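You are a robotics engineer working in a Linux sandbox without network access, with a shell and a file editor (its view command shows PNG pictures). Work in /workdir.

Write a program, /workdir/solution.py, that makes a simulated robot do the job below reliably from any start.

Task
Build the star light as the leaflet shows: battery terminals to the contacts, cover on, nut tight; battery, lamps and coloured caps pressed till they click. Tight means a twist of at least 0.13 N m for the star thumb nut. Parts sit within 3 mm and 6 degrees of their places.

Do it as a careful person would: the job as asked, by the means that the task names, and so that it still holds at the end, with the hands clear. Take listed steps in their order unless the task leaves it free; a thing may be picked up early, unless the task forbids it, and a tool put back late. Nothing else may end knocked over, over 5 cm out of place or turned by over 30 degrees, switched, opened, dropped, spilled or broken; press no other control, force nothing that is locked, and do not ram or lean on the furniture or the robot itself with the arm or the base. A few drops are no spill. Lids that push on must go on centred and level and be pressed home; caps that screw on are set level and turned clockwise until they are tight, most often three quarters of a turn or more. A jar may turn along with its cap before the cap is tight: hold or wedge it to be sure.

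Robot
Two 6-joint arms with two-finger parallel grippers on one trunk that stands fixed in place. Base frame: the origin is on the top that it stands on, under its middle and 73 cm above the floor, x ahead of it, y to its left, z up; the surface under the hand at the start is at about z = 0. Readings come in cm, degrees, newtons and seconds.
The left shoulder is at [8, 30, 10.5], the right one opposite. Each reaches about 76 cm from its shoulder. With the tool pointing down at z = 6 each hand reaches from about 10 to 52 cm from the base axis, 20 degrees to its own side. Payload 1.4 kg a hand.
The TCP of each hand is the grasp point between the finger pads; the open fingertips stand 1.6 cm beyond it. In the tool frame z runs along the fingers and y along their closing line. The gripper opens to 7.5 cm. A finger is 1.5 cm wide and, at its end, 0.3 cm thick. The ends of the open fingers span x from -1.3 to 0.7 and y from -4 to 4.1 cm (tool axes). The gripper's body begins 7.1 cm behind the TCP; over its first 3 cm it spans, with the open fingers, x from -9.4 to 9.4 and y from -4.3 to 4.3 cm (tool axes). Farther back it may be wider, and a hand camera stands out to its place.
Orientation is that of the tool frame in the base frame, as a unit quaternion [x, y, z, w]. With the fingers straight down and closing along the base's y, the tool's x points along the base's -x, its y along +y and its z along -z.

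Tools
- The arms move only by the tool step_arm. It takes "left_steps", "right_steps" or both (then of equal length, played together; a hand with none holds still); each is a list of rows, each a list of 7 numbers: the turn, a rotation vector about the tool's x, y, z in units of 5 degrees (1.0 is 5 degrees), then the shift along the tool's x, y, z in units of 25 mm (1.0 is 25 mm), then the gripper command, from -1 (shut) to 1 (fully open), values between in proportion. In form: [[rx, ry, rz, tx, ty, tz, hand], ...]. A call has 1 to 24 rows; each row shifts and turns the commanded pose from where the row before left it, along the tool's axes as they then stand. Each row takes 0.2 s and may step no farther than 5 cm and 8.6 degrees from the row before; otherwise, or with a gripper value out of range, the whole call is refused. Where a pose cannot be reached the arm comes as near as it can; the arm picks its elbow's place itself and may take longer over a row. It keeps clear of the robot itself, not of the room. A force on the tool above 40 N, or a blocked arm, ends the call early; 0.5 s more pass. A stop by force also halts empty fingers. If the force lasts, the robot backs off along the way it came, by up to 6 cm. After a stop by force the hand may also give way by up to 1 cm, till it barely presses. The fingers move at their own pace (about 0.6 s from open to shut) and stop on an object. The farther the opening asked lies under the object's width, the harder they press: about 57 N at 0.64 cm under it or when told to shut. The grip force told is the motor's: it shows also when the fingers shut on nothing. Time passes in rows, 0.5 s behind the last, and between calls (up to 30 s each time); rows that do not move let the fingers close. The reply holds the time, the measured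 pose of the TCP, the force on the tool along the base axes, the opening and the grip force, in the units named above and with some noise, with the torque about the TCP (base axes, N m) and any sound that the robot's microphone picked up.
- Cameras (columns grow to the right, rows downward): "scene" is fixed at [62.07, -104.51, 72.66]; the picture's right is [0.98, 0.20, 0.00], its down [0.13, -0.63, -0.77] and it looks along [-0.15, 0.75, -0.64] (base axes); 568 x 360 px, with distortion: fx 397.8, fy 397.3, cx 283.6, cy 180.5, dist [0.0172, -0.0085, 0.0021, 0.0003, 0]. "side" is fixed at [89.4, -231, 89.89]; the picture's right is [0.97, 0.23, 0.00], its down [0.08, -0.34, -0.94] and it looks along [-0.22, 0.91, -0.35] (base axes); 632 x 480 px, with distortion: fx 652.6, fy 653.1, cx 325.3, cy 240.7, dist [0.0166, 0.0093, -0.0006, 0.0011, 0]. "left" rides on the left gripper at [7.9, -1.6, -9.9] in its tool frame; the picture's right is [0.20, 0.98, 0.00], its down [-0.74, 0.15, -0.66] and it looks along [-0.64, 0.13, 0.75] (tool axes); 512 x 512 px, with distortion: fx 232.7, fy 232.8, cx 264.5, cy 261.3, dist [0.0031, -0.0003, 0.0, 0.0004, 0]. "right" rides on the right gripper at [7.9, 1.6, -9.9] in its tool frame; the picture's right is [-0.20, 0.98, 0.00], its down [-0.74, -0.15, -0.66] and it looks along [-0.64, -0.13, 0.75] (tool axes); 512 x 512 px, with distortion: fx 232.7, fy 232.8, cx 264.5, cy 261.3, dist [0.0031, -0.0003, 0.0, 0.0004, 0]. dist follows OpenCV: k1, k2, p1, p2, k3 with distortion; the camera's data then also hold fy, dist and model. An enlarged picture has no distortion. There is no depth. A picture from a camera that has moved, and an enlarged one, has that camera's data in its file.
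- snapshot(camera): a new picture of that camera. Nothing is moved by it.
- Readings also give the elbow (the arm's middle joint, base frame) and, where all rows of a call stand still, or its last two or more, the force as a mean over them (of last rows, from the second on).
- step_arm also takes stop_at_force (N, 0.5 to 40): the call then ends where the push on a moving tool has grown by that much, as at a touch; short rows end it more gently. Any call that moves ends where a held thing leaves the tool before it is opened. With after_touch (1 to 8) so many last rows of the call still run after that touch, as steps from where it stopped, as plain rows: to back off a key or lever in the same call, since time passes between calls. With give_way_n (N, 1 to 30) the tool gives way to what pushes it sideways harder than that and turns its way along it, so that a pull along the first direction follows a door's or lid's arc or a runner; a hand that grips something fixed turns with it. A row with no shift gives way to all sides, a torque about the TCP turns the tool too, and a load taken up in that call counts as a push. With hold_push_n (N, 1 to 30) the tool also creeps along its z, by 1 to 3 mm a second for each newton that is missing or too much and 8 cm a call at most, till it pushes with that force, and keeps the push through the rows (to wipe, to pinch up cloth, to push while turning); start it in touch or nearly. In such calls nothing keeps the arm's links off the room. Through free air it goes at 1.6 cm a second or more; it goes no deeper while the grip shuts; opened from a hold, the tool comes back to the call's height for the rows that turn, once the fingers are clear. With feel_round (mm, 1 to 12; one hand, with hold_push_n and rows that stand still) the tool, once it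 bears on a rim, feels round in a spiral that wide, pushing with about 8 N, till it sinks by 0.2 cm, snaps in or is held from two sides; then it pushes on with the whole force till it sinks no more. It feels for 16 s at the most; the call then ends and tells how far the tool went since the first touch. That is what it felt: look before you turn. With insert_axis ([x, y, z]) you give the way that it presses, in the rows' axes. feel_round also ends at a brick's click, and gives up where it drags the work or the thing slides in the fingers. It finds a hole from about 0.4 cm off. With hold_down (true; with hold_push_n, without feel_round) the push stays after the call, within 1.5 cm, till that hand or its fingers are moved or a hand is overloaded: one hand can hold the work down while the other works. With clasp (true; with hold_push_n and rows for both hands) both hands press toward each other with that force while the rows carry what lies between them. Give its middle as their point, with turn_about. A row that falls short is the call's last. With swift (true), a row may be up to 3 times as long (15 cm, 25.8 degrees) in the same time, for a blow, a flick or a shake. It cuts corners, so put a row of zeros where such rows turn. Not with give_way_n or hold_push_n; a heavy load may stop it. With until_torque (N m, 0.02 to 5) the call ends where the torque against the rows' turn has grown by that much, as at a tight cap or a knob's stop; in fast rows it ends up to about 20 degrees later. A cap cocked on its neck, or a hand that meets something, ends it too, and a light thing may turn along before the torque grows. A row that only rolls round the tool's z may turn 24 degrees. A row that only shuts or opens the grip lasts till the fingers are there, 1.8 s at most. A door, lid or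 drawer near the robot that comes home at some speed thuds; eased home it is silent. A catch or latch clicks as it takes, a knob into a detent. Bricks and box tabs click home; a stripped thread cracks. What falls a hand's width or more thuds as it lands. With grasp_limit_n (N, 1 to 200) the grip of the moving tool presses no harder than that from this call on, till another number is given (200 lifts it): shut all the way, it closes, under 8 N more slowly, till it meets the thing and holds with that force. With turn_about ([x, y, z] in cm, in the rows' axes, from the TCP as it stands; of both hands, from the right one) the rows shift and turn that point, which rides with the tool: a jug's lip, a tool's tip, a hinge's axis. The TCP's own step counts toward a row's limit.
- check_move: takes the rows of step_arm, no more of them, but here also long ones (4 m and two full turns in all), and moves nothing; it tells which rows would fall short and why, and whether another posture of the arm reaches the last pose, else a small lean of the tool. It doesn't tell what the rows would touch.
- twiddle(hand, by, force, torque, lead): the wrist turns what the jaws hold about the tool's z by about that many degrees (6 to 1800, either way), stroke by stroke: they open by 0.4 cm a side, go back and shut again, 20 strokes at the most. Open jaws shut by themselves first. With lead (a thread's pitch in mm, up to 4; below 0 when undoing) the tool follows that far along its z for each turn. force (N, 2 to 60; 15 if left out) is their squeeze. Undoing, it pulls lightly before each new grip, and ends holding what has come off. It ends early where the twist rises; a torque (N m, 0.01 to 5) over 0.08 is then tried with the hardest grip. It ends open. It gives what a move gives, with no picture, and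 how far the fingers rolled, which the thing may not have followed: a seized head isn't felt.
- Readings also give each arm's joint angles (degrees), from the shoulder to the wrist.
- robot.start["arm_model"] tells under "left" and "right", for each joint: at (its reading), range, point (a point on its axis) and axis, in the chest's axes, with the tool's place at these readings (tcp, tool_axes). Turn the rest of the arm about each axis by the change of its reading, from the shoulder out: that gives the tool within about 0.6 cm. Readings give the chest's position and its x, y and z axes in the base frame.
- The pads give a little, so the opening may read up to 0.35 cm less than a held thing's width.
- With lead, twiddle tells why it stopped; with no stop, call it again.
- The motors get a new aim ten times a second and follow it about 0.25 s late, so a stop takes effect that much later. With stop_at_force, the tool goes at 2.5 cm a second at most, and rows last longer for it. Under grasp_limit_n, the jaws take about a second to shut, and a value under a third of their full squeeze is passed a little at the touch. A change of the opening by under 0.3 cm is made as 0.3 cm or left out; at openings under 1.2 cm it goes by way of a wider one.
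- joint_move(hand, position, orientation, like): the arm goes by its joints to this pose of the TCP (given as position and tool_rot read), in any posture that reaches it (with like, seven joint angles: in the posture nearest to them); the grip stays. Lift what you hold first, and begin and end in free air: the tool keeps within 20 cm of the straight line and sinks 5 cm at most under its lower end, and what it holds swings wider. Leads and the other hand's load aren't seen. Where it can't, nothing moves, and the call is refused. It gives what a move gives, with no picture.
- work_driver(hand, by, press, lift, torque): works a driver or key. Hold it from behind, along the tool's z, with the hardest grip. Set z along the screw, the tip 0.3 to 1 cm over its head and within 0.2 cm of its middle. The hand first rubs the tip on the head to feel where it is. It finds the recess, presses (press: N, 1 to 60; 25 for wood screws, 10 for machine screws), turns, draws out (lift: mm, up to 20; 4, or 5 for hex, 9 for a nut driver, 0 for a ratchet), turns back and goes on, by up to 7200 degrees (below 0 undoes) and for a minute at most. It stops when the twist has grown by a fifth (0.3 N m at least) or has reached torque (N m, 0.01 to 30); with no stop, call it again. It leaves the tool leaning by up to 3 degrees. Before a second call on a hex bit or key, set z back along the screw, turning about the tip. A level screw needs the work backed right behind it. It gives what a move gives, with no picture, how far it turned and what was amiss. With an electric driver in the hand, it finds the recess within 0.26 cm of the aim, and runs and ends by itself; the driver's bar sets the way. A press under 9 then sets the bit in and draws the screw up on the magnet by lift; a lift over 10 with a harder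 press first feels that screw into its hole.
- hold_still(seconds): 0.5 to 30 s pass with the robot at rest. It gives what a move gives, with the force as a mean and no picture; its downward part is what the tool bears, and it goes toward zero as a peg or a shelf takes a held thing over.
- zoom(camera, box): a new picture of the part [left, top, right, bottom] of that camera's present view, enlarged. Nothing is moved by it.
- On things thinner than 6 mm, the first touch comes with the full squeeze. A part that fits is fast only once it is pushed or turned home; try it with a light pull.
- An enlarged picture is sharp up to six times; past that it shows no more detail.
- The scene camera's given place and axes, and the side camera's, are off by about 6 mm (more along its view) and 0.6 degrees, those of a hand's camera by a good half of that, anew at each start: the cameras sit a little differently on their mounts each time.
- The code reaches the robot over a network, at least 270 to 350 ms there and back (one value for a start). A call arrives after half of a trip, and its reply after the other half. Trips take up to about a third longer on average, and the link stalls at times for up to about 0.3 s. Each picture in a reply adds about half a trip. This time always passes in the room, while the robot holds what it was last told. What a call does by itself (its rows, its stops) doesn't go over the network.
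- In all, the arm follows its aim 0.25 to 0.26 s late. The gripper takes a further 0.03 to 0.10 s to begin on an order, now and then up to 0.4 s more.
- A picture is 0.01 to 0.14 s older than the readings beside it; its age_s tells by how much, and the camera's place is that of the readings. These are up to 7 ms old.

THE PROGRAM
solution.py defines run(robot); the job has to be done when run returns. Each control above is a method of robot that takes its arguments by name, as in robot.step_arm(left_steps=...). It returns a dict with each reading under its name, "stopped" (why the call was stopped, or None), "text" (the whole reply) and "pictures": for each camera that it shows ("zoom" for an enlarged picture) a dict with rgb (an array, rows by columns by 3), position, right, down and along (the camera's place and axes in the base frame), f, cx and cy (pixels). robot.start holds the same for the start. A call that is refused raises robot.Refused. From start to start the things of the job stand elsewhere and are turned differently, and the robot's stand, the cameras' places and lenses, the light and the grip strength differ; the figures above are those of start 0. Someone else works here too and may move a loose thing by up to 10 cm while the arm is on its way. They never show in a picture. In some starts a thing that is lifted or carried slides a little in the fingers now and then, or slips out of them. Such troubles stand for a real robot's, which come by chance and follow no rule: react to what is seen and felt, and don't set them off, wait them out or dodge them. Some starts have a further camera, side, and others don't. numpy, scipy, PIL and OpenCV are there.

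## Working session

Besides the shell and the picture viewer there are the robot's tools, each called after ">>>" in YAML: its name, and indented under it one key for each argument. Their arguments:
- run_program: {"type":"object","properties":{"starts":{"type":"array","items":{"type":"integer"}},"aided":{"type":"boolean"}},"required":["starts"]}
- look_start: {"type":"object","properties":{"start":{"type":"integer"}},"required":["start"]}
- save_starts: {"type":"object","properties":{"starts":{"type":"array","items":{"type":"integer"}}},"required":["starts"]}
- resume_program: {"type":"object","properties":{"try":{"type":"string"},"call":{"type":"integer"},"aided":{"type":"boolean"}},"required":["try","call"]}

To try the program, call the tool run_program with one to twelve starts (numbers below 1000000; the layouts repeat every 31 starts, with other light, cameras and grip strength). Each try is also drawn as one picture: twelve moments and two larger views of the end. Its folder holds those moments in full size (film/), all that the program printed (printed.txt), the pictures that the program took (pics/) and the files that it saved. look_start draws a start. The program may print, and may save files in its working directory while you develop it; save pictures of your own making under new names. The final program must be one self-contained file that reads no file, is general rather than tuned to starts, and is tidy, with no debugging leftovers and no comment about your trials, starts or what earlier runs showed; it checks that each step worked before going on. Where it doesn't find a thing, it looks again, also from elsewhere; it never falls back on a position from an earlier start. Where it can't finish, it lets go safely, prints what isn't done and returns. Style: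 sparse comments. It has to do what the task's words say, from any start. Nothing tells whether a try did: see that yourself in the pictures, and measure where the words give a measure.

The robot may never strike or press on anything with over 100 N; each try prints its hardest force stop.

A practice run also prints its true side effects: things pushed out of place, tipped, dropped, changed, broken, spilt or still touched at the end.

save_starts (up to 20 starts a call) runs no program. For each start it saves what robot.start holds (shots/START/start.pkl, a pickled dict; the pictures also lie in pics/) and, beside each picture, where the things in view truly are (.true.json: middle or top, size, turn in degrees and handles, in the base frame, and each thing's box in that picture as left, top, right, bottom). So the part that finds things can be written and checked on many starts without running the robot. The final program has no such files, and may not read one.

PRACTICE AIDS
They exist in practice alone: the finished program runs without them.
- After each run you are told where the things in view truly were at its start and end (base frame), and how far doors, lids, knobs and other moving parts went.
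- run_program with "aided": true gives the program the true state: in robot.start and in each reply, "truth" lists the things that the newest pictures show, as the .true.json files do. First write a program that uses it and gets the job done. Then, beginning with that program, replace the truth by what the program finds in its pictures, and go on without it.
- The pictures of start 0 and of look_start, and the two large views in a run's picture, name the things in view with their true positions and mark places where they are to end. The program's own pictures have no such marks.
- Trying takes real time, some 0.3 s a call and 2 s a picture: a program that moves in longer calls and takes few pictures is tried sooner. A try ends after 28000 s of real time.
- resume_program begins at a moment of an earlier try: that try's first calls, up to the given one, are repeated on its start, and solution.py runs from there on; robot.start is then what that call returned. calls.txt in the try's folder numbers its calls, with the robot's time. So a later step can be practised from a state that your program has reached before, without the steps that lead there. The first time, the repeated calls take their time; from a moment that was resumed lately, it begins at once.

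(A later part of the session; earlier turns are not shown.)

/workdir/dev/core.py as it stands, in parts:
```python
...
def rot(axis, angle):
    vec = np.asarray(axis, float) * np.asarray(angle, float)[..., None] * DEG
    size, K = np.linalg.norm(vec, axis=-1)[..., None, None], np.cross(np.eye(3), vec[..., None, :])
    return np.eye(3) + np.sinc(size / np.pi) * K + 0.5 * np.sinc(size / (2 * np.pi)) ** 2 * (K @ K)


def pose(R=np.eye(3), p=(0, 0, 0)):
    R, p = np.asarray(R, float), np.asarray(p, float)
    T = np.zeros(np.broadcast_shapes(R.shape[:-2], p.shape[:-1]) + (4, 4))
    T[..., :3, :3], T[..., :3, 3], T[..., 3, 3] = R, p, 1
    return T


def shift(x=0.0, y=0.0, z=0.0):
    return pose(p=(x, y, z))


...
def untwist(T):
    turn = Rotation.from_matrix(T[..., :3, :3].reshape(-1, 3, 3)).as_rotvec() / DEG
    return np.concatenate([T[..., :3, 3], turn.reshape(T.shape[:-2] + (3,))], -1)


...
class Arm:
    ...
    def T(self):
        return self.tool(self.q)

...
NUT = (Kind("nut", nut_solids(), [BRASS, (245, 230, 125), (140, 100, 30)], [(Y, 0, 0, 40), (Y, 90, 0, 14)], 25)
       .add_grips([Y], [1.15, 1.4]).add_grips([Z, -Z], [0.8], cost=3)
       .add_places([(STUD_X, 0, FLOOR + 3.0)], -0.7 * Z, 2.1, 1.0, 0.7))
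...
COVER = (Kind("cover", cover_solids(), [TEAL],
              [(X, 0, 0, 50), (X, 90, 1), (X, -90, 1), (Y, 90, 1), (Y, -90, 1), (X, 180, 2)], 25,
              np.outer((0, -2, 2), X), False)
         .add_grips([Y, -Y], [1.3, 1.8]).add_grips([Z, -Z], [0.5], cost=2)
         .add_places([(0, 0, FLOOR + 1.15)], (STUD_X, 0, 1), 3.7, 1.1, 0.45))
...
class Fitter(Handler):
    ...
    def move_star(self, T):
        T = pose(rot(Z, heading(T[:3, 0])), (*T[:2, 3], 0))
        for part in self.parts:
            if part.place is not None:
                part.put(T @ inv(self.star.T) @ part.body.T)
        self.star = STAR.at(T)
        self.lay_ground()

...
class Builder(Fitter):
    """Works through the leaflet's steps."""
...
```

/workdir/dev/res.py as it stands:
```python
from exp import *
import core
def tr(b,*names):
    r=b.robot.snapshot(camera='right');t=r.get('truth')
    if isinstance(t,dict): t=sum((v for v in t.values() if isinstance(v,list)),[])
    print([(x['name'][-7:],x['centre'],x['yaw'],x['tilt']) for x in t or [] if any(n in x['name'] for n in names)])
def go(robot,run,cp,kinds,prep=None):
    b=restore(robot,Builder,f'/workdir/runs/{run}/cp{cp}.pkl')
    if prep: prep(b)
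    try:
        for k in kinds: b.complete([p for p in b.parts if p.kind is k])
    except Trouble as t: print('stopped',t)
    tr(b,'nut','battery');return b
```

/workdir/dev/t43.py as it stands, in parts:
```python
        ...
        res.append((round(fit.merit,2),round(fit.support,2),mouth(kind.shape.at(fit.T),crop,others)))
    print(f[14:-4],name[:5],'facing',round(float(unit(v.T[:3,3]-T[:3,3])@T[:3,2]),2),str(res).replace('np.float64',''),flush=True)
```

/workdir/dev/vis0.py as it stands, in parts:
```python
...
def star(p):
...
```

```bash
cd /workdir; sed -n 545,660p runs/064_start737/log.txt | sed 's/np.float64//g; s/  */ /g' | cut -c1-200; ls runs/064_start737 | head -80 | tr '\n' ' '
```

```text
[773 1531s] closed 3.67 3.87 18.2 [0.27 0.01 0.28]
[774 1533s] set down blue cap 2.6 [26. -3. 2.81] [-1. 0. 0.] [ 0.57 0.54 -0.62] [-0.94 0.34 0. ]
[776 1538s] lower 1.0 [-0.08 -0.1 1.42] [-0.49 -0.38 -0.58] [-0.1 0.1 1.9]
[779 1543s] CHECKPOINT ['pink cap']
[779 1543s] CHOOSE blue cap [19.74 1.27]
[783 1547s] confirm blue cap 0.7 0.54 [ 0.34 -0.61 -0.06 -1.28 -0.09 0.04] [25.66 -2.49 2.47] [-1. 0. 0.]
[783 1547s] plan blue cap 1.3 open 5.43 width 3.83 True tool z [ 0.57 0.51 -0.65] y [-0.66 0.75 -0. ] [-0.05 0.64 0.06 -1.23 0.19 -1.04]
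[784 1552s] lower 2.2 [-0.35 -0.32 2.01] [0.56 0.68 0.54] [ 0.4 -1.7 2.1]
[785 1554s] lower 1.1 [-0.09 -0.08 0.93] [0.66 0.84 0.48] [-4.1 0. 0.6]
[786 1555s] lower 0.5 [0.07 0.01 0.64] [0.66 0.69 0.49] [-3.9 0.2 1. ]
[787 1556s] at grip [0.03 0.01 0.05] [0.66 0.69 0.49] [-0.5 -0.5 2.5]
[788 1558s] closed 3.85 3.83 17.5 [0.19 0.14 0.07]
[789 1559s] CHECKPOINT ['pink cap']
[789 1559s] bring blue cap [1.64 3.64] [ 0.65 0.01 -0.76]
[794 1569s] in hand blue cap 0.57 0.38 [-0.04 -0. 0.06 -0.02 0.02 -0.01] at [ 0.08 -0. 0.47]
[794 1569s] or 0.8 0.73 [ 0.09 -0.27 0.45 15.16 6.66 7.13]
[794 1569s] over 0.33
[794 1569s] bring blue cap [8.89 4.89] [ 0.56 -0.15 -0.81]
[798 1574s] in hand blue cap 0.81 0.71 [ 0. 0. 0.03 0.14 -0.14 0.04] at [-0.15 -0.15 0.88]
[798 1574s] over 0.34
[800 1574s] sight 0.87 471 [ 0.22 0.51 -0.18 -0.47 -0.13 0.7 ]
[801 1578s] lower 3.1 [-0.09 0.71 3.15] [-0.3 -0.43 -0.46] [-0.2 0.3 1.6]
[802 1579s] lower 2.4000000000000004 [-0.11 0.67 2.34] [-0.29 -0.56 -0.52] [-1. -0.5 2. ]
[803 1580s] lower 1.7000000000000002 [-0.05 0.46 1.64] [-0.27 -0.53 -0.62] [-0.5 -0.3 2.2]
[804 1581s] dip [-0.05 0.46 0. ] 0.31
[805 1584s] dip [-0.03 0.43 0. ] 0.26
[806 1586s] dip [0.12 0.08 0. ] 0.26
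[807 1587s] dip [ 0.02 0.07 -0. ] 0.27
[808 1588s] dip [ 0.03 0.06 -0. ] 0.27
[809 1590s] dip [ 0.03 0.06 -0. ] 0.27
[811 1593s] STOP step_arm stopped in row 5 (right hand): the force on the tool changed by as much as was asked; the commanded pose now lies on the row's line, as far along as the tool got
[811 1593s] dipped [0.3 0.11 1.54] 1.57 [-0.9 -0.7 1.1]
[812 1595s] sunk [0.51 0.1 1.5 ] 1.67 [-0.5 3.9 6.2]
[813 1612s] felt [0.37 0.12 1.3 ] 1.52 [-0.1 -3. 8.2]
[814 1629s] felt [0.28 0.02 1.28] 1.42 [ 3.9 -4.1 5. ]
[814 1629s] TROUBLE the blue cap did not go in
[816 1633s] bring blue cap [5.33 4.9 ] [ 0.57 -0.15 -0.81]
[819 1635s] in hand blue cap 0.8 0.67 [ 0. -0.01 0.01 0.18 0.35 0.09] at [-0.16 -0.16 0.89]
[819 1635s] over 0.34
[821 1635s] sight 0.84 479 [ 0.18 0.51 -0.17 -0.38 -0. 0.48]
[822 1639s] lower 3.1 [-0.2 1.02 3.26] [-0.05 0.23 -0.2 ] [-0.4 -1.1 1.2]
[823 1640s] lower 2.4000000000000004 [-0.13 0.52 2.26] [-0.22 0.16 -0.11] [1.5 1.4 1.7]
[824 1641s] lower 1.7000000000000002 [-0.06 0.63 1.71] [-0.12 0.21 0.05] [0.7 0.7 1.3]
[825 1642s] dip [-0.08 0.56 0. ] 0.38
[826 1645s] dip [ 0.03 0.25 -0. ] 0.25
[827 1646s] dip [0.17 0.14 0. ] 0.28
[828 1648s] dip [0.03 0.14 0. ] 0.28
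[829 1650s] dip [ 0.06 0.11 -0. ] 0.25
[830 1651s] dip [ 0.02 0.12 -0. ] 0.27
[832 1654s] dipped [0.17 0.05 1.46] 1.63 [-0.1 1.7 6.3]
[833 1656s] sunk [0.2 0.04 1.46] 1.61 [1.3 3. 5.8]
[834 1673s] felt [0.1 0.03 1.31] 1.54 [-0.2 -2.9 8.7]
[835 1690s] felt [-0.04 -0.06 1.23] 1.43 [ 3. -2.9 7.5]
[835 1690s] TROUBLE the blue cap did not go in
[837 1694s] bring blue cap [5.33 4.92] [ 0.56 -0.15 -0.81]
[840 1697s] in hand blue cap 0.8 0.69 [ 0.01 0.02 0. -0.04 -0.28 -0.04] at [-0.15 -0.14 0.9 ]
[840 1697s] over 0.28
[842 1697s] sight 0.84 460 [-0.01 0.44 -0.14 -0.44 -0.07 -0.45]
[843 1700s] lower 3.1 [-0.02 0.73 3.09] [ 0.27 -0.71 -0.2 ] [-1.2 0. 1.4]
[844 1701s] lower 2.4000000000000004 [-0.06 0.83 2.4 ] [ 0.17 -0.82 -0.28] [0.1 0.5 0.6]
[845 1702s] lower 1.7000000000000002 [-0.01 0.44 1.53] [ 0.04 -0.76 -0.27] [0.3 0.4 0.2]
[846 1704s] dip [-0.01 0.46 0. ] 0.21
[847 1706s] dip [0.08 0.21 0. ] 0.12
[848 1707s] dip [0.03 0.05 0. ] 0.16
[849 1709s] dip [-0.05 0.03 0. ] 0.17
[850 1710s] dip [-0.02 0.02 0. ] 0.17
[851 1711s] dipped [ 0.27 -0.07 1.38] 1.54 [-2.6 0. 5.9]
[852 1713s] sunk [ 0.31 -0.08 1.37] 1.52 [-1. 0.8 5.2]
[853 1731s] felt [0.55 0.01 1.18] 1.48 [-1.8 6. 10.9]
[854 1748s] felt [ 0.55 -0.18 1.14] 1.45 [-4.6 1.6 11.6]
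[854 1748s] TROUBLE the blue cap did not go in
[856 1751s] set down blue cap 2.9 [19. -5. 3.16] [0. 0. 1.] [-0.15 0.57 -0.81] [ 0. -0. 1.]
[859 1763s] lower 1.0 [-0.04 -0.13 0.9 ] [-0.36 -0.32 -0.46] [ 1.6 -0.3 0.8]
[862 1767s] CHECKPOINT ['pink cap']
[862 1767s] CHOOSE blue cap [19.56 0.74]
[866 1774s] cand battery [23.27 -5.2 2.29] battery 0.49 0
[867 1774s] confirm blue cap 0.9 0.9 [ 0.55 -0.16 -0. -0.05 -0.28 0.1 ] [19.55 -5.16 3.16] [ 0. -0. 1.]
[867 1774s] plan blue cap 0.6 open 5.43 width 3.83 True tool z [ 0.26 0.04 -0.96] y [-0.18 0.98 -0. ] [-0.51 -0.27 0.14 0.09 -0.27 -0.23]
[868 1785s] lower 2.2 [0.14 0.18 2.83] [-0.27 -0.44 -0.13] [-0.5 0.3 2.1]
[869 1786s] lower 1.1 [-0.08 -0.02 0.64] [ 0.08 0.04 -0.32] [ 7.2 -0.8 0.4]
[870 1787s] lower 0.5 [0.01 0.03 0.52] [ 0.03 -0.19 -0.27] [-1.1 0.4 -1.2]
[871 1788s] at grip [-0.04 -0.03 0.02] [ 0.06 -0.08 -0.28] [5.6 0.1 0.3]
[872 1790s] closed 3.77 3.83 19.8 [ 0.15 -0.1 -0.01]
[873 1792s] CHECKPOINT ['pink cap']
[873 1792s] bring blue cap [0.25 3.25] [ 0.25 -0.09 -0.96]
[877 1797s] in hand blue cap 0.68 0.59 [-0.2 0.02 0.14 0.12 -0.67 -0.17] at [-0.1 0.02 0.55]
[877 1797s] over 0.41
[879 1797s] sight 0.81 516 [ 0.18 0.32 -0.08 -0.3 -0.48 -0.25]
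[880 1801s] lower 3.1 [-0.03 -0.16 3.1 ] [-0.15 -0.24 0.37] [ 4.6 0.6 -0.1]
[881 1802s] lower 2.4000000000000004 [-0.01 0.08 2.57] [-0.56 -0.25 0.43] [ 0.2 -0.4 1.3]
[882 1803s] lower 1.7000000000000002 [ 0.03 -0.05 1.66] [-0.55 -0.25 0.52] [0.3 0.6 1.8]
[883 1804s] dip [ 0.02 -0.03 -0. ] 0.35
[884 1806s] sink 0.8 [-0.06 0.15 0.8 ] 0.86 [0.5 1. 2. ]
[885 1807s] sink 0.5 [0. 0.08 0.38] 0.43 [-0.1 1.4 1.6]
[886 1808s] dipped [0.01 0.09 0.16] 0.35 [3.6 3. 6.8]
[887 1810s] sunk [0.01 0.09 0.16] 0.35 [2.9 1.7 7. ]
[889 1814s] CHECKPOINT ['pink cap']
[893 1817s] sight 0.82 646 [ 0.08 0.22 -0.14 -0.27 0.08 -0.4 ]
[893 1817s] sits blue cap 0.76 0.63 [-0.02 0.03 0.16 0.18 1.14 0.09]
[894 1820s] lower 1.3 [-0.17 -0.3 1.41] [ 0.6 -0.66 -0.72] [ 3. -0.5 1.4]
[895 1821s] lower 0.5 [-0.01 0.07 0.56] [ 0.29 -0.7 -0.71] [ 0.2 -0.8 1.4]
[896 1824s] SOUND heard snap
[896 1824s] press 10 [-5.21 -6.86 8.44] [-3.1 -1. 7.5] 0.0
[897 1825s] pressed [-0.07 0.01 -0.07]
[899 1828s] CHECKPOINT ['pink cap']
[899 1828s] CHOOSE yellow cap [19.77]
[902 1834s] confirm yellow cap 0.73 0.79 [-0.03 0.57 -0.07 0.24 0.66 -0.18] [27.93 15.54 2.35] [-0.9 -0.44 -0.02]
[903 1839s] over [-0.11 -0.1 1.28] [-8.2 0.9 2.7] [-2.66 57.19 63.58 -5.6 86.4 87.77] 0
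[904 1840s] over [0.08 0.05 0.07] [0.3 0.4 2.7] [-2.83 58.79 64.87 -9.92 85.82 88.15] 0
[905 1842s] touch [ 0.04 0.25 -1.31] [-0.8 0.6 1.7] [ -2.75 60.45 65.78 -13.27 85.58 88.33]
[906 1845s] drawn [-3.02 -1.94 -1.17] [6.3 1.9 2.9] [ -2.77 53.89 86.11 -33.65 83.99 89.95]
[907 1847s] CHECKPOINT ['pink cap']
[910 1850s] survey [ -8.06 25.25 80.25 29.68 89.49 104.34] ['yellow cap']
[911 1850s] cand yellow cap [25.31 13.55 2.37] yellow cap 0.81 1
[911 1850s] CHECKPOINT ['pink cap']
[911 1850s] CHOOSE yellow cap [16.5]
calls.pkl calls.txt cp116.pkl cp126.pkl cp255.pkl cp268.pkl cp282.pkl cp296.pkl cp313.pkl cp336.pkl cp346.pkl cp364.pkl cp380.pkl cp398.pkl cp410.pkl cp427.pkl cp444.pkl cp463.pkl cp475.pkl cp496.pkl cp515.pkl cp534.pkl cp54.pkl cp545.pkl cp562.pkl cp577.pkl cp590.pkl cp607.pkl cp620.pkl cp640.pkl cp652.pkl cp669.pkl cp68.pkl cp685.pkl cp701.pkl cp712.pkl cp729.pkl cp741.pkl cp751.pkl cp760.pkl cp764.pkl cp779.pkl cp789.pkl cp86.pkl cp862.pkl cp873.pkl cp889.pkl cp899.pkl cp907.pkl cp911.pkl cp929.pkl cp939.pkl cp955.pkl cp970.pkl cp98.pkl d0028_found.jpg d0028_found.pkl d0029_found.jpg d0029_found.pkl d0030_found.jpg d0030_found.pkl d0031_found.jpg d0031_found.pkl d0032_found.jpg d0032_found.pkl d0033_found.jpg d0033_found.pkl d0034_found.jpg d0034_found.pkl d0038_found.jpg d0038_found.pkl d0039_found.jpg d0039_found.pkl d0040_found.jpg d0040_found.pkl d0041_found.jpg d0041_found.pkl d0045_found.jpg d0045_found.pkl d0049_confirm.jpg 
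```

View /workdir/runs/064_start732/film.png

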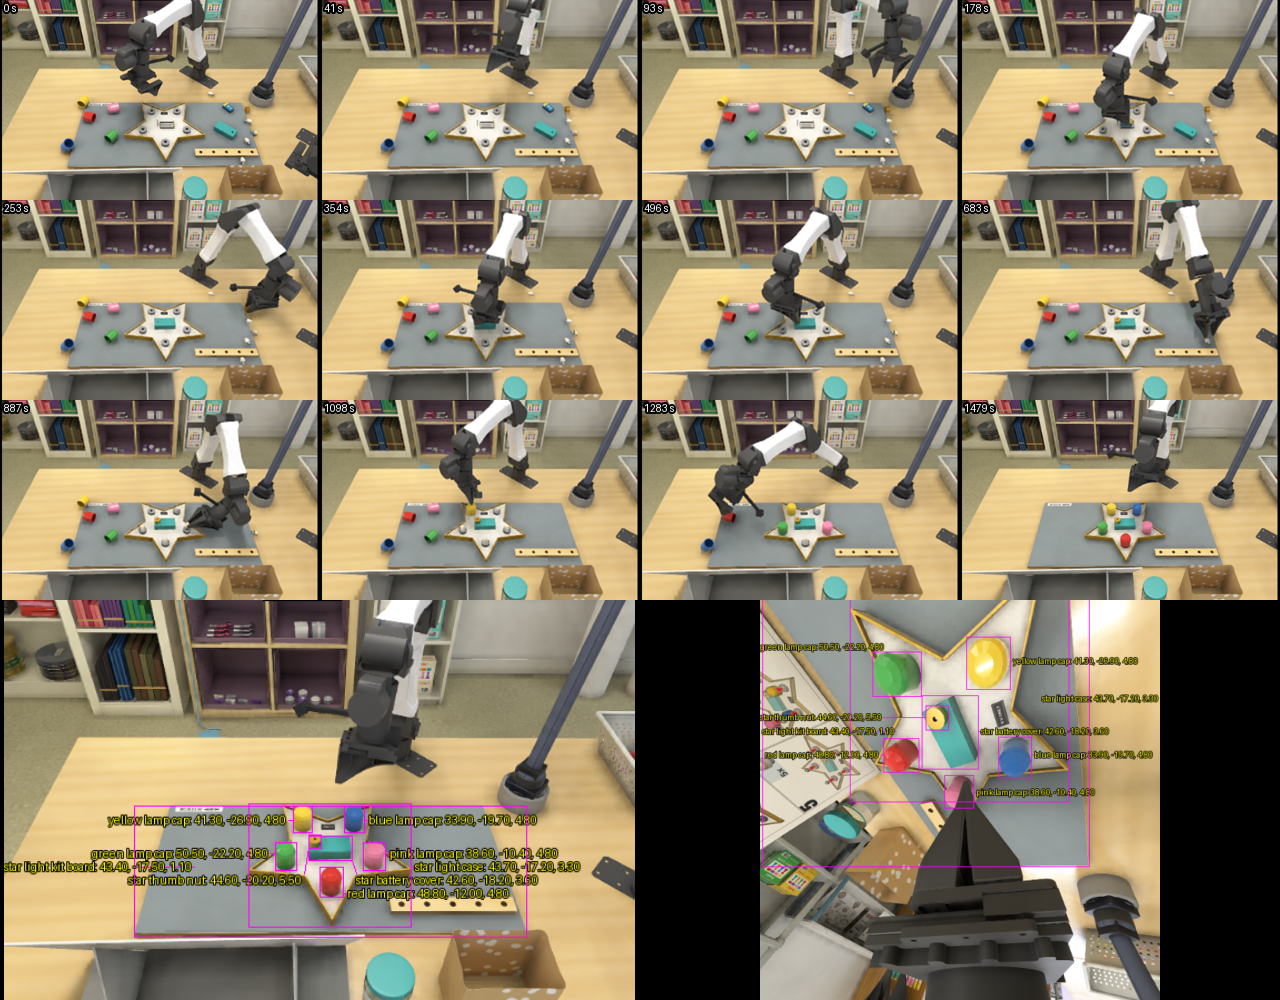

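```bash
cd /workdir; cp dev/clean.py keep/final_c.py
grep -n "CHECKPOINT\|nut" runs/055_start639/log.txt | sed 's/np.float64//g; s/  */ /g' | cut -c1-170 | head -24; cat dev/exp.py
```

```text
8:[24 47s] survey [ 69.21 -9.3 95.04 79.04 89.01 -106.8 ] ['battery', 'cover', 'nut', 'lamp', 'lamp', 'lamp', 'lamp', 'lamp', 'red cap', 'green cap', 'yellow cap', 'blue 
11:[27 47s] cand nut [-34.69 -10.19 1.59] nut 0.63 1
24:[40 91s] CHECKPOINT surveyed
34:[51 148s] CHECKPOINT []
49:[71 176s] CHECKPOINT ['battery']
61:[85 200s] CHECKPOINT ['battery']
77:[106 227s] CHECKPOINT ['cover']
78:[106 227s] CHOOSE nut [16.84]
79:[111 238s] confirm nut 0.46 0.49 [-0.02 0.06 0.23 0.02 0.43 0.01] [-35.35 -10.31 1.11] [-1. -0.01 -0. ]
80:[111 238s] plan nut 16.5 open 3.96 width 2.36 False tool z [-0.64 -0.01 -0.77] y [ 0.01 -1. -0. ] [ 0.5 0.23 0.24 9.58 -39.22 -3.5 ]
86:[118 254s] set down nut 6.5 [-22. -10. 1.61] [0. 0. 1.] [ 0.5 -0.04 -0.87] [-0.34 0.06 0.94]
88:[123 265s] CHECKPOINT ['cover']
89:[123 265s] CHOOSE nut [1.11]
92:[129 268s] confirm nut 0.77 0.77 [-0.37 -0.03 0. 0.01 0.14 0.02] [-22.36 -9.91 1.61] [-0. 0. 1.]
93:[129 268s] plan nut 1.0 open 3.96 width 2.36 True tool z [-0.01 0. -1. ] y [-0.5 -0.87 0. ] [-0.37 0.1 -0. -0.12 -0.33 -0.04]
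101:[137 289s] CHECKPOINT ['cover']
102:[137 289s] bring nut [1.08 4.19] [ 0.01 -0. -1. ]
103:[141 294s] in hand nut 0.31 0.51 [-0.07 0.03 0.02 0.04 -0.24 -0.02] at [-0.12 0.03 1.12]
122:[170 344s] sits nut 0.6 0.71 [ 0.07 -0.01 0.02 1.17 0.28 0.51]
123:[170 344s] CHECKPOINT ['nut']
134:[182 373s] CHECKPOINT ['nut']
145:[197 396s] CHECKPOINT ['nut']
154:[208 412s] CHECKPOINT ['nut']
168:[227 438s] CHECKPOINT ['lamp']
from lib2 import *
from core import *
import lib2
def show(b,tag,T,pt=np.array([0,0,1.])):
    a=b.arm;log(tag,'miss',a.miss(T,pt),'rot',untwist(inv(T)@a.T)[3:],'F',a.reading('ft_force'),'w',a.width)
def text(b): log('   TEXT',b.arm.reply['text'].replace('\n',' | ')[:900]);log('   KEYS',list(b.arm.reply))
def snap(b,tag,p,span=10):
    import cv2,util
    v=b.arm.zoom(np.array(p,float),span);cv2.imwrite(f'd{lib2.REC.n-1:04d}_{tag}.jpg',util.u8(v));return v
def side(b,tag,p,cam='scene',half=30):
    import cv2
    v=View(b.robot.start['pictures'][cam]|{'rgb':np.zeros((360,568,3),np.uint8)});x,y=v.project(apply(b.arm.kit,np.array(p,float)))
    r=b.robot.zoom(camera=cam,box=[int(x-half*1.5),int(y-half),int(x+half*1.5),int(y+half)]);cv2.imwrite(f'd{lib2.REC.n-1:04d}_{tag}.jpg',r['pictures']['zoom']['rgb'][:,:,::-1])
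def fetch(b,part,goals):
    for _ in range(4):
        if b.pick(part,goals): return
        b.set_down(goals)
def begin(robot,cls):
    robot=Rec(robot);b=robot.bench=cls(robot)
    b.park_other_arm();b.calibrate();b.survey(lambda: not b.missing());checkpoint(b,'surveyed');return b
def tx(b): 
    r=b.arm.reply;log('   R',{k.replace('right_',''):v for k,v in r.items() if not k.startswith('left') and k not in('truth','text','pictures','chest position','chest axes','right_elbow','right_tool_rot','clock','right_ft_force','right_position')})
def truth(b,*names):
    r=b.robot.snapshot(camera='right');t=r.get('truth')
    if isinstance(t,dict): t=sum((v for v in t.values() if isinstance(v,list)),[])
    log('   TRUTH',[(x['name'][-9:],x['centre'],x['yaw'],x['tilt']) for x in t if any(n in x['name'] for n in names) and abs(x['centre'][0]-42.5)<13 and abs(x['centre'][1]+18)<13])
def far(b,*names):
    r=b.robot.snapshot(camera='right');t=r.get('truth')
    if isinstance(t,dict): t=sum((v for v in t.values() if isinstance(v,list)),[])
    log('   TRUTH',[(x['name'][:6],x['centre'],x['yaw'],x['tilt']) for x in t or [] if any(n in x['name'] for n in names)])
def near(b,name,p):
    """true thing of that name nearest the kit point p, in the true kit frame"""
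    r=b.robot.snapshot(camera='right');t=r.get('truth')
    if isinstance(t,dict): t=sum((v for v in t.values() if isinstance(v,list)),[])
    K=inv(pose(rot(Z,-45),(42.54,-18.26,0)));c=[x for x in t or [] if name in x['name']]
    if not c: return None
    x=min(c,key=lambda x:norm(apply(K,np.array(x['centre']))-p))
    return apply(K,np.array(x['centre'])),x['yaw']+45,x['tilt'],{k:v for k,v in x.items() if k not in('name','centre','yaw','tilt','box','size')}
```

```bash
cd /workdir; cat > solution.py <<'E'
import sys; sys.path.insert(0,'/workdir/dev')
from res import *
def run(robot):
    real=core.right_way_round
    def blind(T,view): return T
    core.right_way_round=blind
    rec=core.Builder.recover
    def recover(self):
        core.right_way_round=real
        rec(self)
    core.Builder.recover=recover
    go(robot,'055_start639',137,[NUT])
E
```

```text
(no output)
```

>>> resume_program:
  try: "055_start639"
  call: 137
  aided: true

```text
start 639: the program ran to its end; ended at 712 s after 198 calls; force stops 0; side effects: none; picture: runs/065_start639/film.png
truly, at the start (base frame, cm): star battery cover middle [27.4, -0.3, 2.1], turned 95.0 degrees; block battery middle [15.9, -6.7, 1.8], turned 80.0 degrees; star thumb nut middle [10.2, -0.5, 1.1], turned 45.0 degrees; push-in lamp middle [25.7, 8.5, 1.7], turned -23.0 degrees; red lamp cap middle [60.7, -43.0, 2.8], turned 28.0 degrees; push-in lamp middle [34.6, 11.9, 1.7], turned -49.0 degrees; green lamp cap middle [60.1, -28.7, 2.8], turned -79.0 degrees; push-in lamp middle [12.6, -17.5, 0.8], turned -151.0 degrees; yellow lamp cap middle [56.6, -52.1, 2.8], turned -64.0 degrees; push-in lamp middle [16.4, 3.2, 1.7], turned -142.0 degrees; blue lamp cap middle [74.4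, -36.9, 2.3], turned 3.0 degrees; push-in lamp middle [19.5, 7.9, 1.1], turned 127.0 degrees; pink lamp cap middle [50.7, -39.9, 2.8], turned 61.0 degrees; kraft party bag middle [45.8, 22.6, 5.9]; star light case middle [43.6, -17.2, 3.3], turned -45.0 degrees; star light kit board middle [43.3, -17.5, 1.1], turned -45.0 degrees
truly, at the end (base frame, cm): star battery cover middle [42.5, -18.3, 3.6], turned -46.0 degrees; block battery middle [41.9, -17.6, 3.4], turned -44.0 degrees; star thumb nut middle [44.5, -20.2, 5.5], turned 134.0 degrees; push-in lamp middle [25.7, 8.5, 1.7], turned -23.0 degrees; red lamp cap middle [60.7, -43.0, 2.8], turned 28.0 degrees; push-in lamp middle [34.6, 11.9, 1.7], turned -49.0 degrees; green lamp cap middle [60.1, -28.7, 2.8], turned -79.0 degrees; push-in lamp middle [12.6, -17.5, 0.8], turned -151.0 degrees; yellow lamp cap middle [56.6, -52.1, 2.8], turned -64.0 degrees; push-in lamp middle [16.4, 3.2, 1.7], turned -142.0 degrees; blue lamp cap middle [74.4, -36.9, 2.3], turned 3.0 degrees; push-in lamp middle [19.5, 8.1, 1.0], turned 100.0 degrees; pink lamp cap middle [50.7, -39.9, 2.8], turned 61.0 degrees; star light case middle [43.6, -17.2, 3.3], turned -45.0 degrees; star light kit board middle [43.3, -17.5, 1.1], turned -45.0 degrees; favour box middle [10.5, 58.1, 3.3], turned 50.0 degrees
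Setback: the nut did not take the thread.
[('y cover', [42.5, -18.3, 3.6], -46.0, 0), ('battery', [41.9, -17.6, 3.4], -44.0, 0), ('umb nut', [44.5, -20.2, 5.5], 134.0, 0)]
```

```bash
cd /workdir; grep -v "lower\|fingers\| dip \|regrip\|sight" runs/065_start639/log.txt | sed 's/np.float64//g; s/  */ /g' | cut -c1-170 | head -70
```

```text
[137 289s] bring nut [1.08 4.19] [ 0.01 -0. -1. ]
[141 294s] in hand nut 0.32 0.51 [-0.07 0.03 0.02 0.04 -0.28 -0.01] at [-0.12 0.03 1.12]
[141 294s] or 0.34 0.5 [ -0.06 0.01 0.01 -10.72 -3.87 -19.46]
[147 302s] sink 0.5 [ 0.01 -0.05 0.39] 0.42 [-2.3 -1.4 1.1]
[148 303s] dipped [-0.07 -0.03 0.07] 0.18 [5.1 1.6 3.9]
[149 305s] sunk [-0.04 -0.03 0.04] 0.23 [4.1 0.5 7. ]
[151 310s] STOP step_arm stopped in row 10 (right hand): the torque grew by the amount asked; the commanded pose is now the measured one
[151 310s] stroke [-0.05 -0.17 -0.24] [-0.01 -0.08 0.03] 2.21 -44.772992514471696
[152 312s] twist [-0.1 -0.01 0.22] 2.18 -45.64475782819776
[153 313s] twist [ 0.06 -0.1 0.39] 2.21 -43.499801530344655
[153 313s] TROUBLE the nut did not take the thread
[155 317s] bring nut [inf inf] [0.01 0. 1. ]
[155 317s] set down nut 60.2 [-22. -10. 1.62] [-0.01 -0. -1. ] [-0. 0. -1.] [-0.01 -0. -1. ]
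[160 332s] CHECKPOINT ['cover']
[160 332s] CHOOSE nut [32.99]
[164 337s] confirm nut 0.58 0.51 [-0.19 -0. 0.1 -0.18 0.1 -0.15] [-22.06 -9.82 1.52] [-0.01 0. -1. ]
[164 337s] plan nut 32.9 open 3.96 width 2.36 False tool z [-0.55 0.45 -0.7 ] y [-0.63 -0.77 -0. ] [-0.13 -0.13 0.13 -0.71 0.1 -0.08]
[170 350s] at grip [-0.04 -0.06 0. ] [ 0.27 -0.18 -0.1 ] [ 0. -1. 2.6]
[171 353s] closed 2.18 2.36 23.3 [-0.02 0.03 -0.03]
[172 354s] set down nut 20.1 [-25. -3. 2.08] [-1. 0. 0.] [-0.48 0.17 -0.86] [ 0.84 -0.49 -0.24]
[177 372s] CHECKPOINT ['cover']
[177 372s] CHOOSE nut [23.15]
[182 382s] confirm lamp 0.41 0.38 [-0.02 -0.03 0.02 -0.61 1.42 0.02] [-34.65 2.27 1.12] [-0.87 0.02 -0.49]
[183 382s] confirm nut 0.66 0.49 [ 0.02 0.13 -0.35 -0.61 -0.07 -0.05] [-24.72 -3.24 2.06] [-1. -0. 0.]
[183 382s] plan nut 22.6 open 3.96 width 2.36 False tool z [-0. 0. -1.] y [-0.33 -0.94 -0. ] [ 0.36 0.14 0.04 -0. -0.07 -0.73]
[187 396s] at grip [ 0.02 -0.01 -0. ] [-0.21 0.38 -0.35] [-0.5 0. 1.9]
[188 398s] closed 2.16 2.36 22.9 [ 0.05 0.05 -0.13]
[189 399s] set down nut 7.2 [-25. -3. 1.61] [0. 0. 1.] [-0.72 0.25 -0.65] [-0.64 -0. 0.77]
[194 412s] CHECKPOINT ['cover']
[194 412s] CHOOSE nut [1.24]
[198 416s] confirm lamp 0.36 0.4 [-0.04 -0.01 0.01 0.18 0.33 0.01] [-34.68 2.29 1.15] [-0.87 0.02 -0.5 ]
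[199 416s] confirm nut 0.83 0.83 [-0.4 -0.11 -0.01 0.23 -0.01 0.43] [-24.58 -3.03 1.6 ] [0. 0. 1.]
[199 416s] plan nut 1.2 open 3.96 width 2.36 True tool z [-0. -0.01 -1. ] y [-0.32 -0.95 0.01] [ 0.42 -0.13 0.02 -0.54 0. -1.18]
[203 427s] at grip [ 0.02 -0.04 -0. ] [-0.41 0.65 0.84] [-0.4 0.1 3. ]
[204 429s] closed 2.16 2.36 20.9 [ 0.03 0.02 -0.12]
[205 431s] CHECKPOINT ['cover']
[205 431s] bring nut [1.12 4.23] [ 0.01 -0. -1. ]
[209 437s] in hand nut 0.34 0.57 [ 0.07 0.03 0. 0.09 0.08 -0.11] at [0.03 0.03 1.07]
[209 437s] or 0.35 0.59 [ 0.07 0.03 -0. 0.49 -1.79 -2.01]
[216 446s] sink 0.5 [ 0.1 -0.11 0.62] 0.65 [1.8 0.9 1. ]
[217 447s] STOP step_arm stopped in row 1 (right hand): the force on the tool changed by as much as was asked; the commanded pose now lies on the row's line, as far along
[217 447s] dipped [ 0.11 -0.14 0.51] 0.58 [2.6 1.3 2.5]
[218 449s] sunk [ 0.16 -0.11 0.44] 0.44 [-7.4 -2.3 0. ]
[221 459s] stroke [-0.1 0.05 -0.04] [-0.05 -0.11 0.05] 2.18 96.36806607895348
[232 484s] stroke [-0.01 -0.02 -0.03] [-0.07 -0.26 0.08] 2.31 96.60352067136549
[243 510s] stroke [ 0.16 -0.08 -0.06] [ 0. -0.14 0.06] 2.16 97.597788265052
[254 536s] stroke [ 0.11 -0.08 -0.11] [-0.07 -0.11 0.08] 2.31 96.56484978143448
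[265 559s] stroke [ 0.21 -0.17 -0.1 ] [-0.19 -0.04 0.06] 2.13 96.42699758721066
[276 583s] stroke [ 0.21 -0.1 -0.1 ] [-0.13 -0.02 0.05] 2.29 96.38237988290685
[287 608s] stroke [ 0.12 -0.06 -0.09] [ 0.03 -0.19 0.04] 2.16 98.0671496777565
[298 633s] stroke [ 0.11 -0.03 -0.12] [ 0.01 -0.15 0.06] 2.31 97.71908662972969
[309 659s] stroke [ 0.08 -0.03 -0.07] [-0.03 -0.15 0.1 ] 2.16 97.31353491598239
[320 684s] stroke [ 0.15 -0.09 -0.11] [-0.12 0.03 0.08] 2.31 97.75654344838577
[330 705s] STOP step_arm stopped in row 20 (right hand): the torque grew by the amount asked; the commanded pose is now the measured one
[330 705s] stroke [0.21 0.13 0.04] [-0.04 0.02 -0.23] 2.16 33.999543268983906
[331 707s] twist [-0.12 0.08 0.08] 2.16 33.98365132979271
[332 708s] twist [-0.15 -0.04 0.31] 2.16 35.13923005800969
[334 711s] CHECKPOINT ['nut']
```

```bash
cd /workdir; grep -n "CHECKPOINT" runs/064_start720/log.txt | cut -c1-80 | head -12; cat > solution.py <<'E'
import sys; sys.path.insert(0,'/workdir/dev')
from res import *
import glob,re
def run(robot):
    def prep(b):
        b.move_star(shift(6,-5)@b.star.T@pose(rot(Z,18)))
    b=go(robot,'064_start720',CP,[COVER],prep)
    print(untwist(b.star.T))
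E
```

```text
24:[40 106s] CHECKPOINT surveyed
33:[50 153s] CHECKPOINT []
45:[66 176s] CHECKPOINT ['battery']
55:[78 196s] CHECKPOINT ['battery']
70:[98 221s] CHECKPOINT ['cover']
79:[108 240s] CHECKPOINT ['cover']
125:[236 520s] CHECKPOINT ['nut']
137:[249 547s] CHECKPOINT ['nut']
151:[265 574s] CHECKPOINT ['nut']
160:[276 591s] CHECKPOINT ['nut']
179:[299 624s] CHECKPOINT ['lamp']
188:[309 643s] CHECKPOINT ['lamp']
```

```bash
cd /workdir; sed -i 's/CP/66/' solution.py
```

```text
(no output)
```

>>> resume_program:
  try: "064_start720"
  call: 66

```text
start 720: the program ran to its end; ended at 305 s after 63 calls; force stops 0; side effects: none; picture: runs/066_start720/film.png
truly, at the start (base frame, cm): star battery cover middle [20.0, 7.6, 2.0], turned -64.0 degrees; block battery middle [22.5, -4.2, 1.8], turned 49.0 degrees; star thumb nut middle [17.4, -12.6, 1.6], turned 95.0 degrees; push-in lamp middle [7.4, 0.8, 0.8], turned -49.0 degrees; red lamp cap middle [63.1, -45.4, 2.8], turned 158.0 degrees; push-in lamp middle [12.2, -8.4, 1.7], turned 126.0 degrees; green lamp cap middle [55.3, -33.3, 2.8], turned 83.0 degrees; push-in lamp middle [17.1, -3.8, 1.7], turned 59.0 degrees; yellow lamp cap middle [63.4, -32.8, 2.8], turned 121.0 degrees; push-in lamp middle [21.8, -10.5, 1.7], turned 30.0 degrees; blue lamp cap middle [70.9, -34.8, 2.8], turned 175.0 degrees; push-in lamp middle [26.1, 9.0, 1.7], turned -45.0 degrees; pink lamp cap middle [53.1, -43.2, 2.8], turned 29.0 degrees; star light case middle [43.6, -17.2, 3.3], turned -45.0 degrees; star light kit board middle [43.3, -17.5, 1.1], turned -45.0 degrees; kraft party bag middle [46.3, 19.4, 5.9]
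truly, at the end (base frame, cm): star battery cover middle [42.7, -18.2, 4.3], turned -50.0 degrees; block battery middle [41.9, -17.7, 3.4], turned -45.0 degrees; star thumb nut middle [17.4, -12.6, 1.6], turned 95.0 degrees; push-in lamp middle [7.4, 0.8, 0.8], turned -49.0 degrees; red lamp cap middle [63.1, -45.4, 2.8], turned 157.0 degrees; push-in lamp middle [12.2, -8.4, 1.7], turned 126.0 degrees; green lamp cap middle [55.3, -33.2, 2.8], turned 83.0 degrees; push-in lamp middle [17.1, -3.8, 1.7], turned 59.0 degrees; yellow lamp cap middle [63.4, -32.8, 2.8], turned 121.0 degrees; push-in lamp middle [21.8, -10.5, 1.7], turned 30.0 degrees; blue lamp cap middle [70.9, -34.8, 2.8], turned 175.0 degrees; push-in lamp middle [26.1, 9.0, 1.7], turned -45.0 degrees; pink lamp cap middle [53.1, -43.2, 2.8], turned 29.0 degrees; star light case middle [43.6, -17.2, 3.3], turned -45.0 degrees; star light kit board middle [43.3, -17.5, 1.1], turned -45.0 degrees; favour jar lid middle [57.6, 8.1, 8.1], turned 135.0 degrees
Setback: the star was not seen.
[]
[-0.07  0.04  0.    0.    0.    0.15]
```

```bash
cd /workdir; grep -v "fingers" runs/066_start720/log.txt | sed 's/np.float64//g; s/  */ /g' | cut -c1-190 | head -70; ls runs/066_start720/*.jpg
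```

```text
[66 176s] CHOOSE cover [9.17]
[70 183s] confirm cover 1.07 1.07 [ 0.08 0.21 -0.04 -0.31 0.78 -0.15] [-34.24 2.56 1.9 ] [0.17 0.05 0.98]
[70 183s] plan cover 9.1 open 5.6 width 4.0 False tool z [-0.07 0.08 -0.99] y [-0.31 -0.95 -0.05] [ 0.11 -0.23 0.04 -0.18 -0.82 0.27]
[71 187s] lower 2.2 [-0.19 -0.16 2.53] [-0.18 0.85 0.49] [-0.5 -0.9 1.3]
[72 189s] lower 1.1 [0.02 0.02 1.08] [-0.28 0.92 0.5 ] [0. 0.2 2. ]
[73 190s] lower 0.5 [ 0.05 -0.09 0.47] [-0.28 0.92 0.5 ] [ 0.1 -0.8 1.4]
[74 191s] lower+ [ 0. -0.05 0.34] [-0.28 0.92 0.5 ]
[76 193s] at grip [-0.04 0.09 -0.05] [-0.15 0.7 0.5 ] [-1.1 -1.2 2.4]
[77 195s] closed 3.94 4.0 21.8 [-0.02 0.08 -0.14]
[78 197s] set down cover 1.9 [-22. 3. 2.06] [0. 0. 1.] [ 0.25 0. -0.97] [-0. -0. 1.]
[80 204s] lower 1.0 [0.01 0.26 1.23] [-0.32 -0.09 0.44] [-0.1 -0.8 0.7]
[83 209s] CHECKPOINT ['battery']
[83 209s] CHOOSE cover [2.67]
[88 218s] confirm cover 0.97 0.97 [ 0.03 0.33 -0.02 0.04 0.06 -0.25] [-22.03 2.67 2.04] [-0. 0. 1.]
[88 218s] plan cover 1.5 open 5.6 width 4.0 True tool z [-0. -0. -1.] y [-0. -1. 0.] [-0.03 0.35 0.05 -0.2 -0.08 0.2 ]
[89 222s] lower 2.2 [-0.04 -0.12 2.4 ] [0.1 0.67 0.35] [ 0. -0.2 2.2]
[90 224s] lower 1.1 [-0.02 -0.1 1.11] [0.1 0.67 0.35] [-0.6 -1. 2.3]
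[91 225s] lower 0.5 [-0.05 0.03 0.52] [0.1 0.67 0.5 ] [-1.1 -0.4 2.3]
[92 226s] at grip [-0.02 0.07 0.12] [0.2 0.63 0.5 ] [ 0.2 -0.2 1.6]
[93 228s] closed 3.91 4.0 21.9 [-0.05 0.11 -0.02]
[94 230s] CHECKPOINT ['battery']
[94 230s] bring cover [1.35] [-0.01 -0. -1. ]
[98 238s] in hand cover 0.89 0.74 [ 0.1 0.02 0.04 -0.22 -0.69 -0.24] at [0.11 0.02 1.37]
[99 238s] TROUBLE the star was not seen
[104 247s] find star 0.61 255 [ 0.13 -0.06 -0.07 -0.09 -0.04 -0.37]
[104 247s] CHECKPOINT ['battery']
[104 247s] bring cover [1.16] [-0.02 -0. -1. ]
[108 262s] in hand cover 0.8 0.67 [ 0.03 0.01 0.03 -0.15 -0.06 -0.06] at [0.12 0.02 1.41]
[110 262s] sight 0.82 592 [-0.06 0.08 -0.19 -0.24 0.09 0.06]
[111 265s] lower 2.966666666666667 [-0.01 -0.08 2.97] [ 0.01 -0.46 0.55] [ 0.2 -0.5 1. ]
[112 266s] lower 2.2333333333333334 [0.06 0. 2.27] [-0.04 -0.57 0.65] [ 0.2 -0.4 0.9]
[113 267s] lower 1.5 [-0.08 0.14 1.55] [-0.04 -0.57 0.65] [-0.3 -0.8 1.3]
[114 269s] dip [-0.08 0.13 -0. ] 0.42
[115 270s] dip [0.02 0.05 0. ] 0.44
[116 271s] dip [0.05 0.04 0. ] 0.43
[117 273s] dip [ 0.08 -0.08 -0. ] 0.38
[118 274s] dip [-0.05 -0.1 0. ] 0.31
[119 275s] dip [-0.12 -0.05 -0. ] 0.32
[121 279s] dipped [0.12 0.11 0.86] 1.04 [2.2 0.1 6.8]
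[122 281s] sunk [0.1 0.11 0.84] 0.98 [0.9 0.1 5.5]
[123 298s] felt [0.09 0.17 0.24] 0.42 [-6.4 -1.7 6.8]
[128 303s] sight 0.8 655 [-0.07 0.03 -0.19 -0.41 0.13 0.13]
[128 303s] sits cover 0.66 0.61 [ 0.01 0.25 0.2 3.76 0.22 -3.28]
[128 303s] CHECKPOINT ['cover']
runs/066_start720/d0070_confirm.jpg
runs/066_start720/d0088_confirm.jpg
runs/066_start720/d0098_hand.jpg
runs/066_start720/d0104_star.jpg
runs/066_start720/d0108_hand.jpg
runs/066_start720/d0110_sight.jpg
runs/066_start720/d0128_sight.jpg
runs/066_start720/d0128_sits.jpg
```

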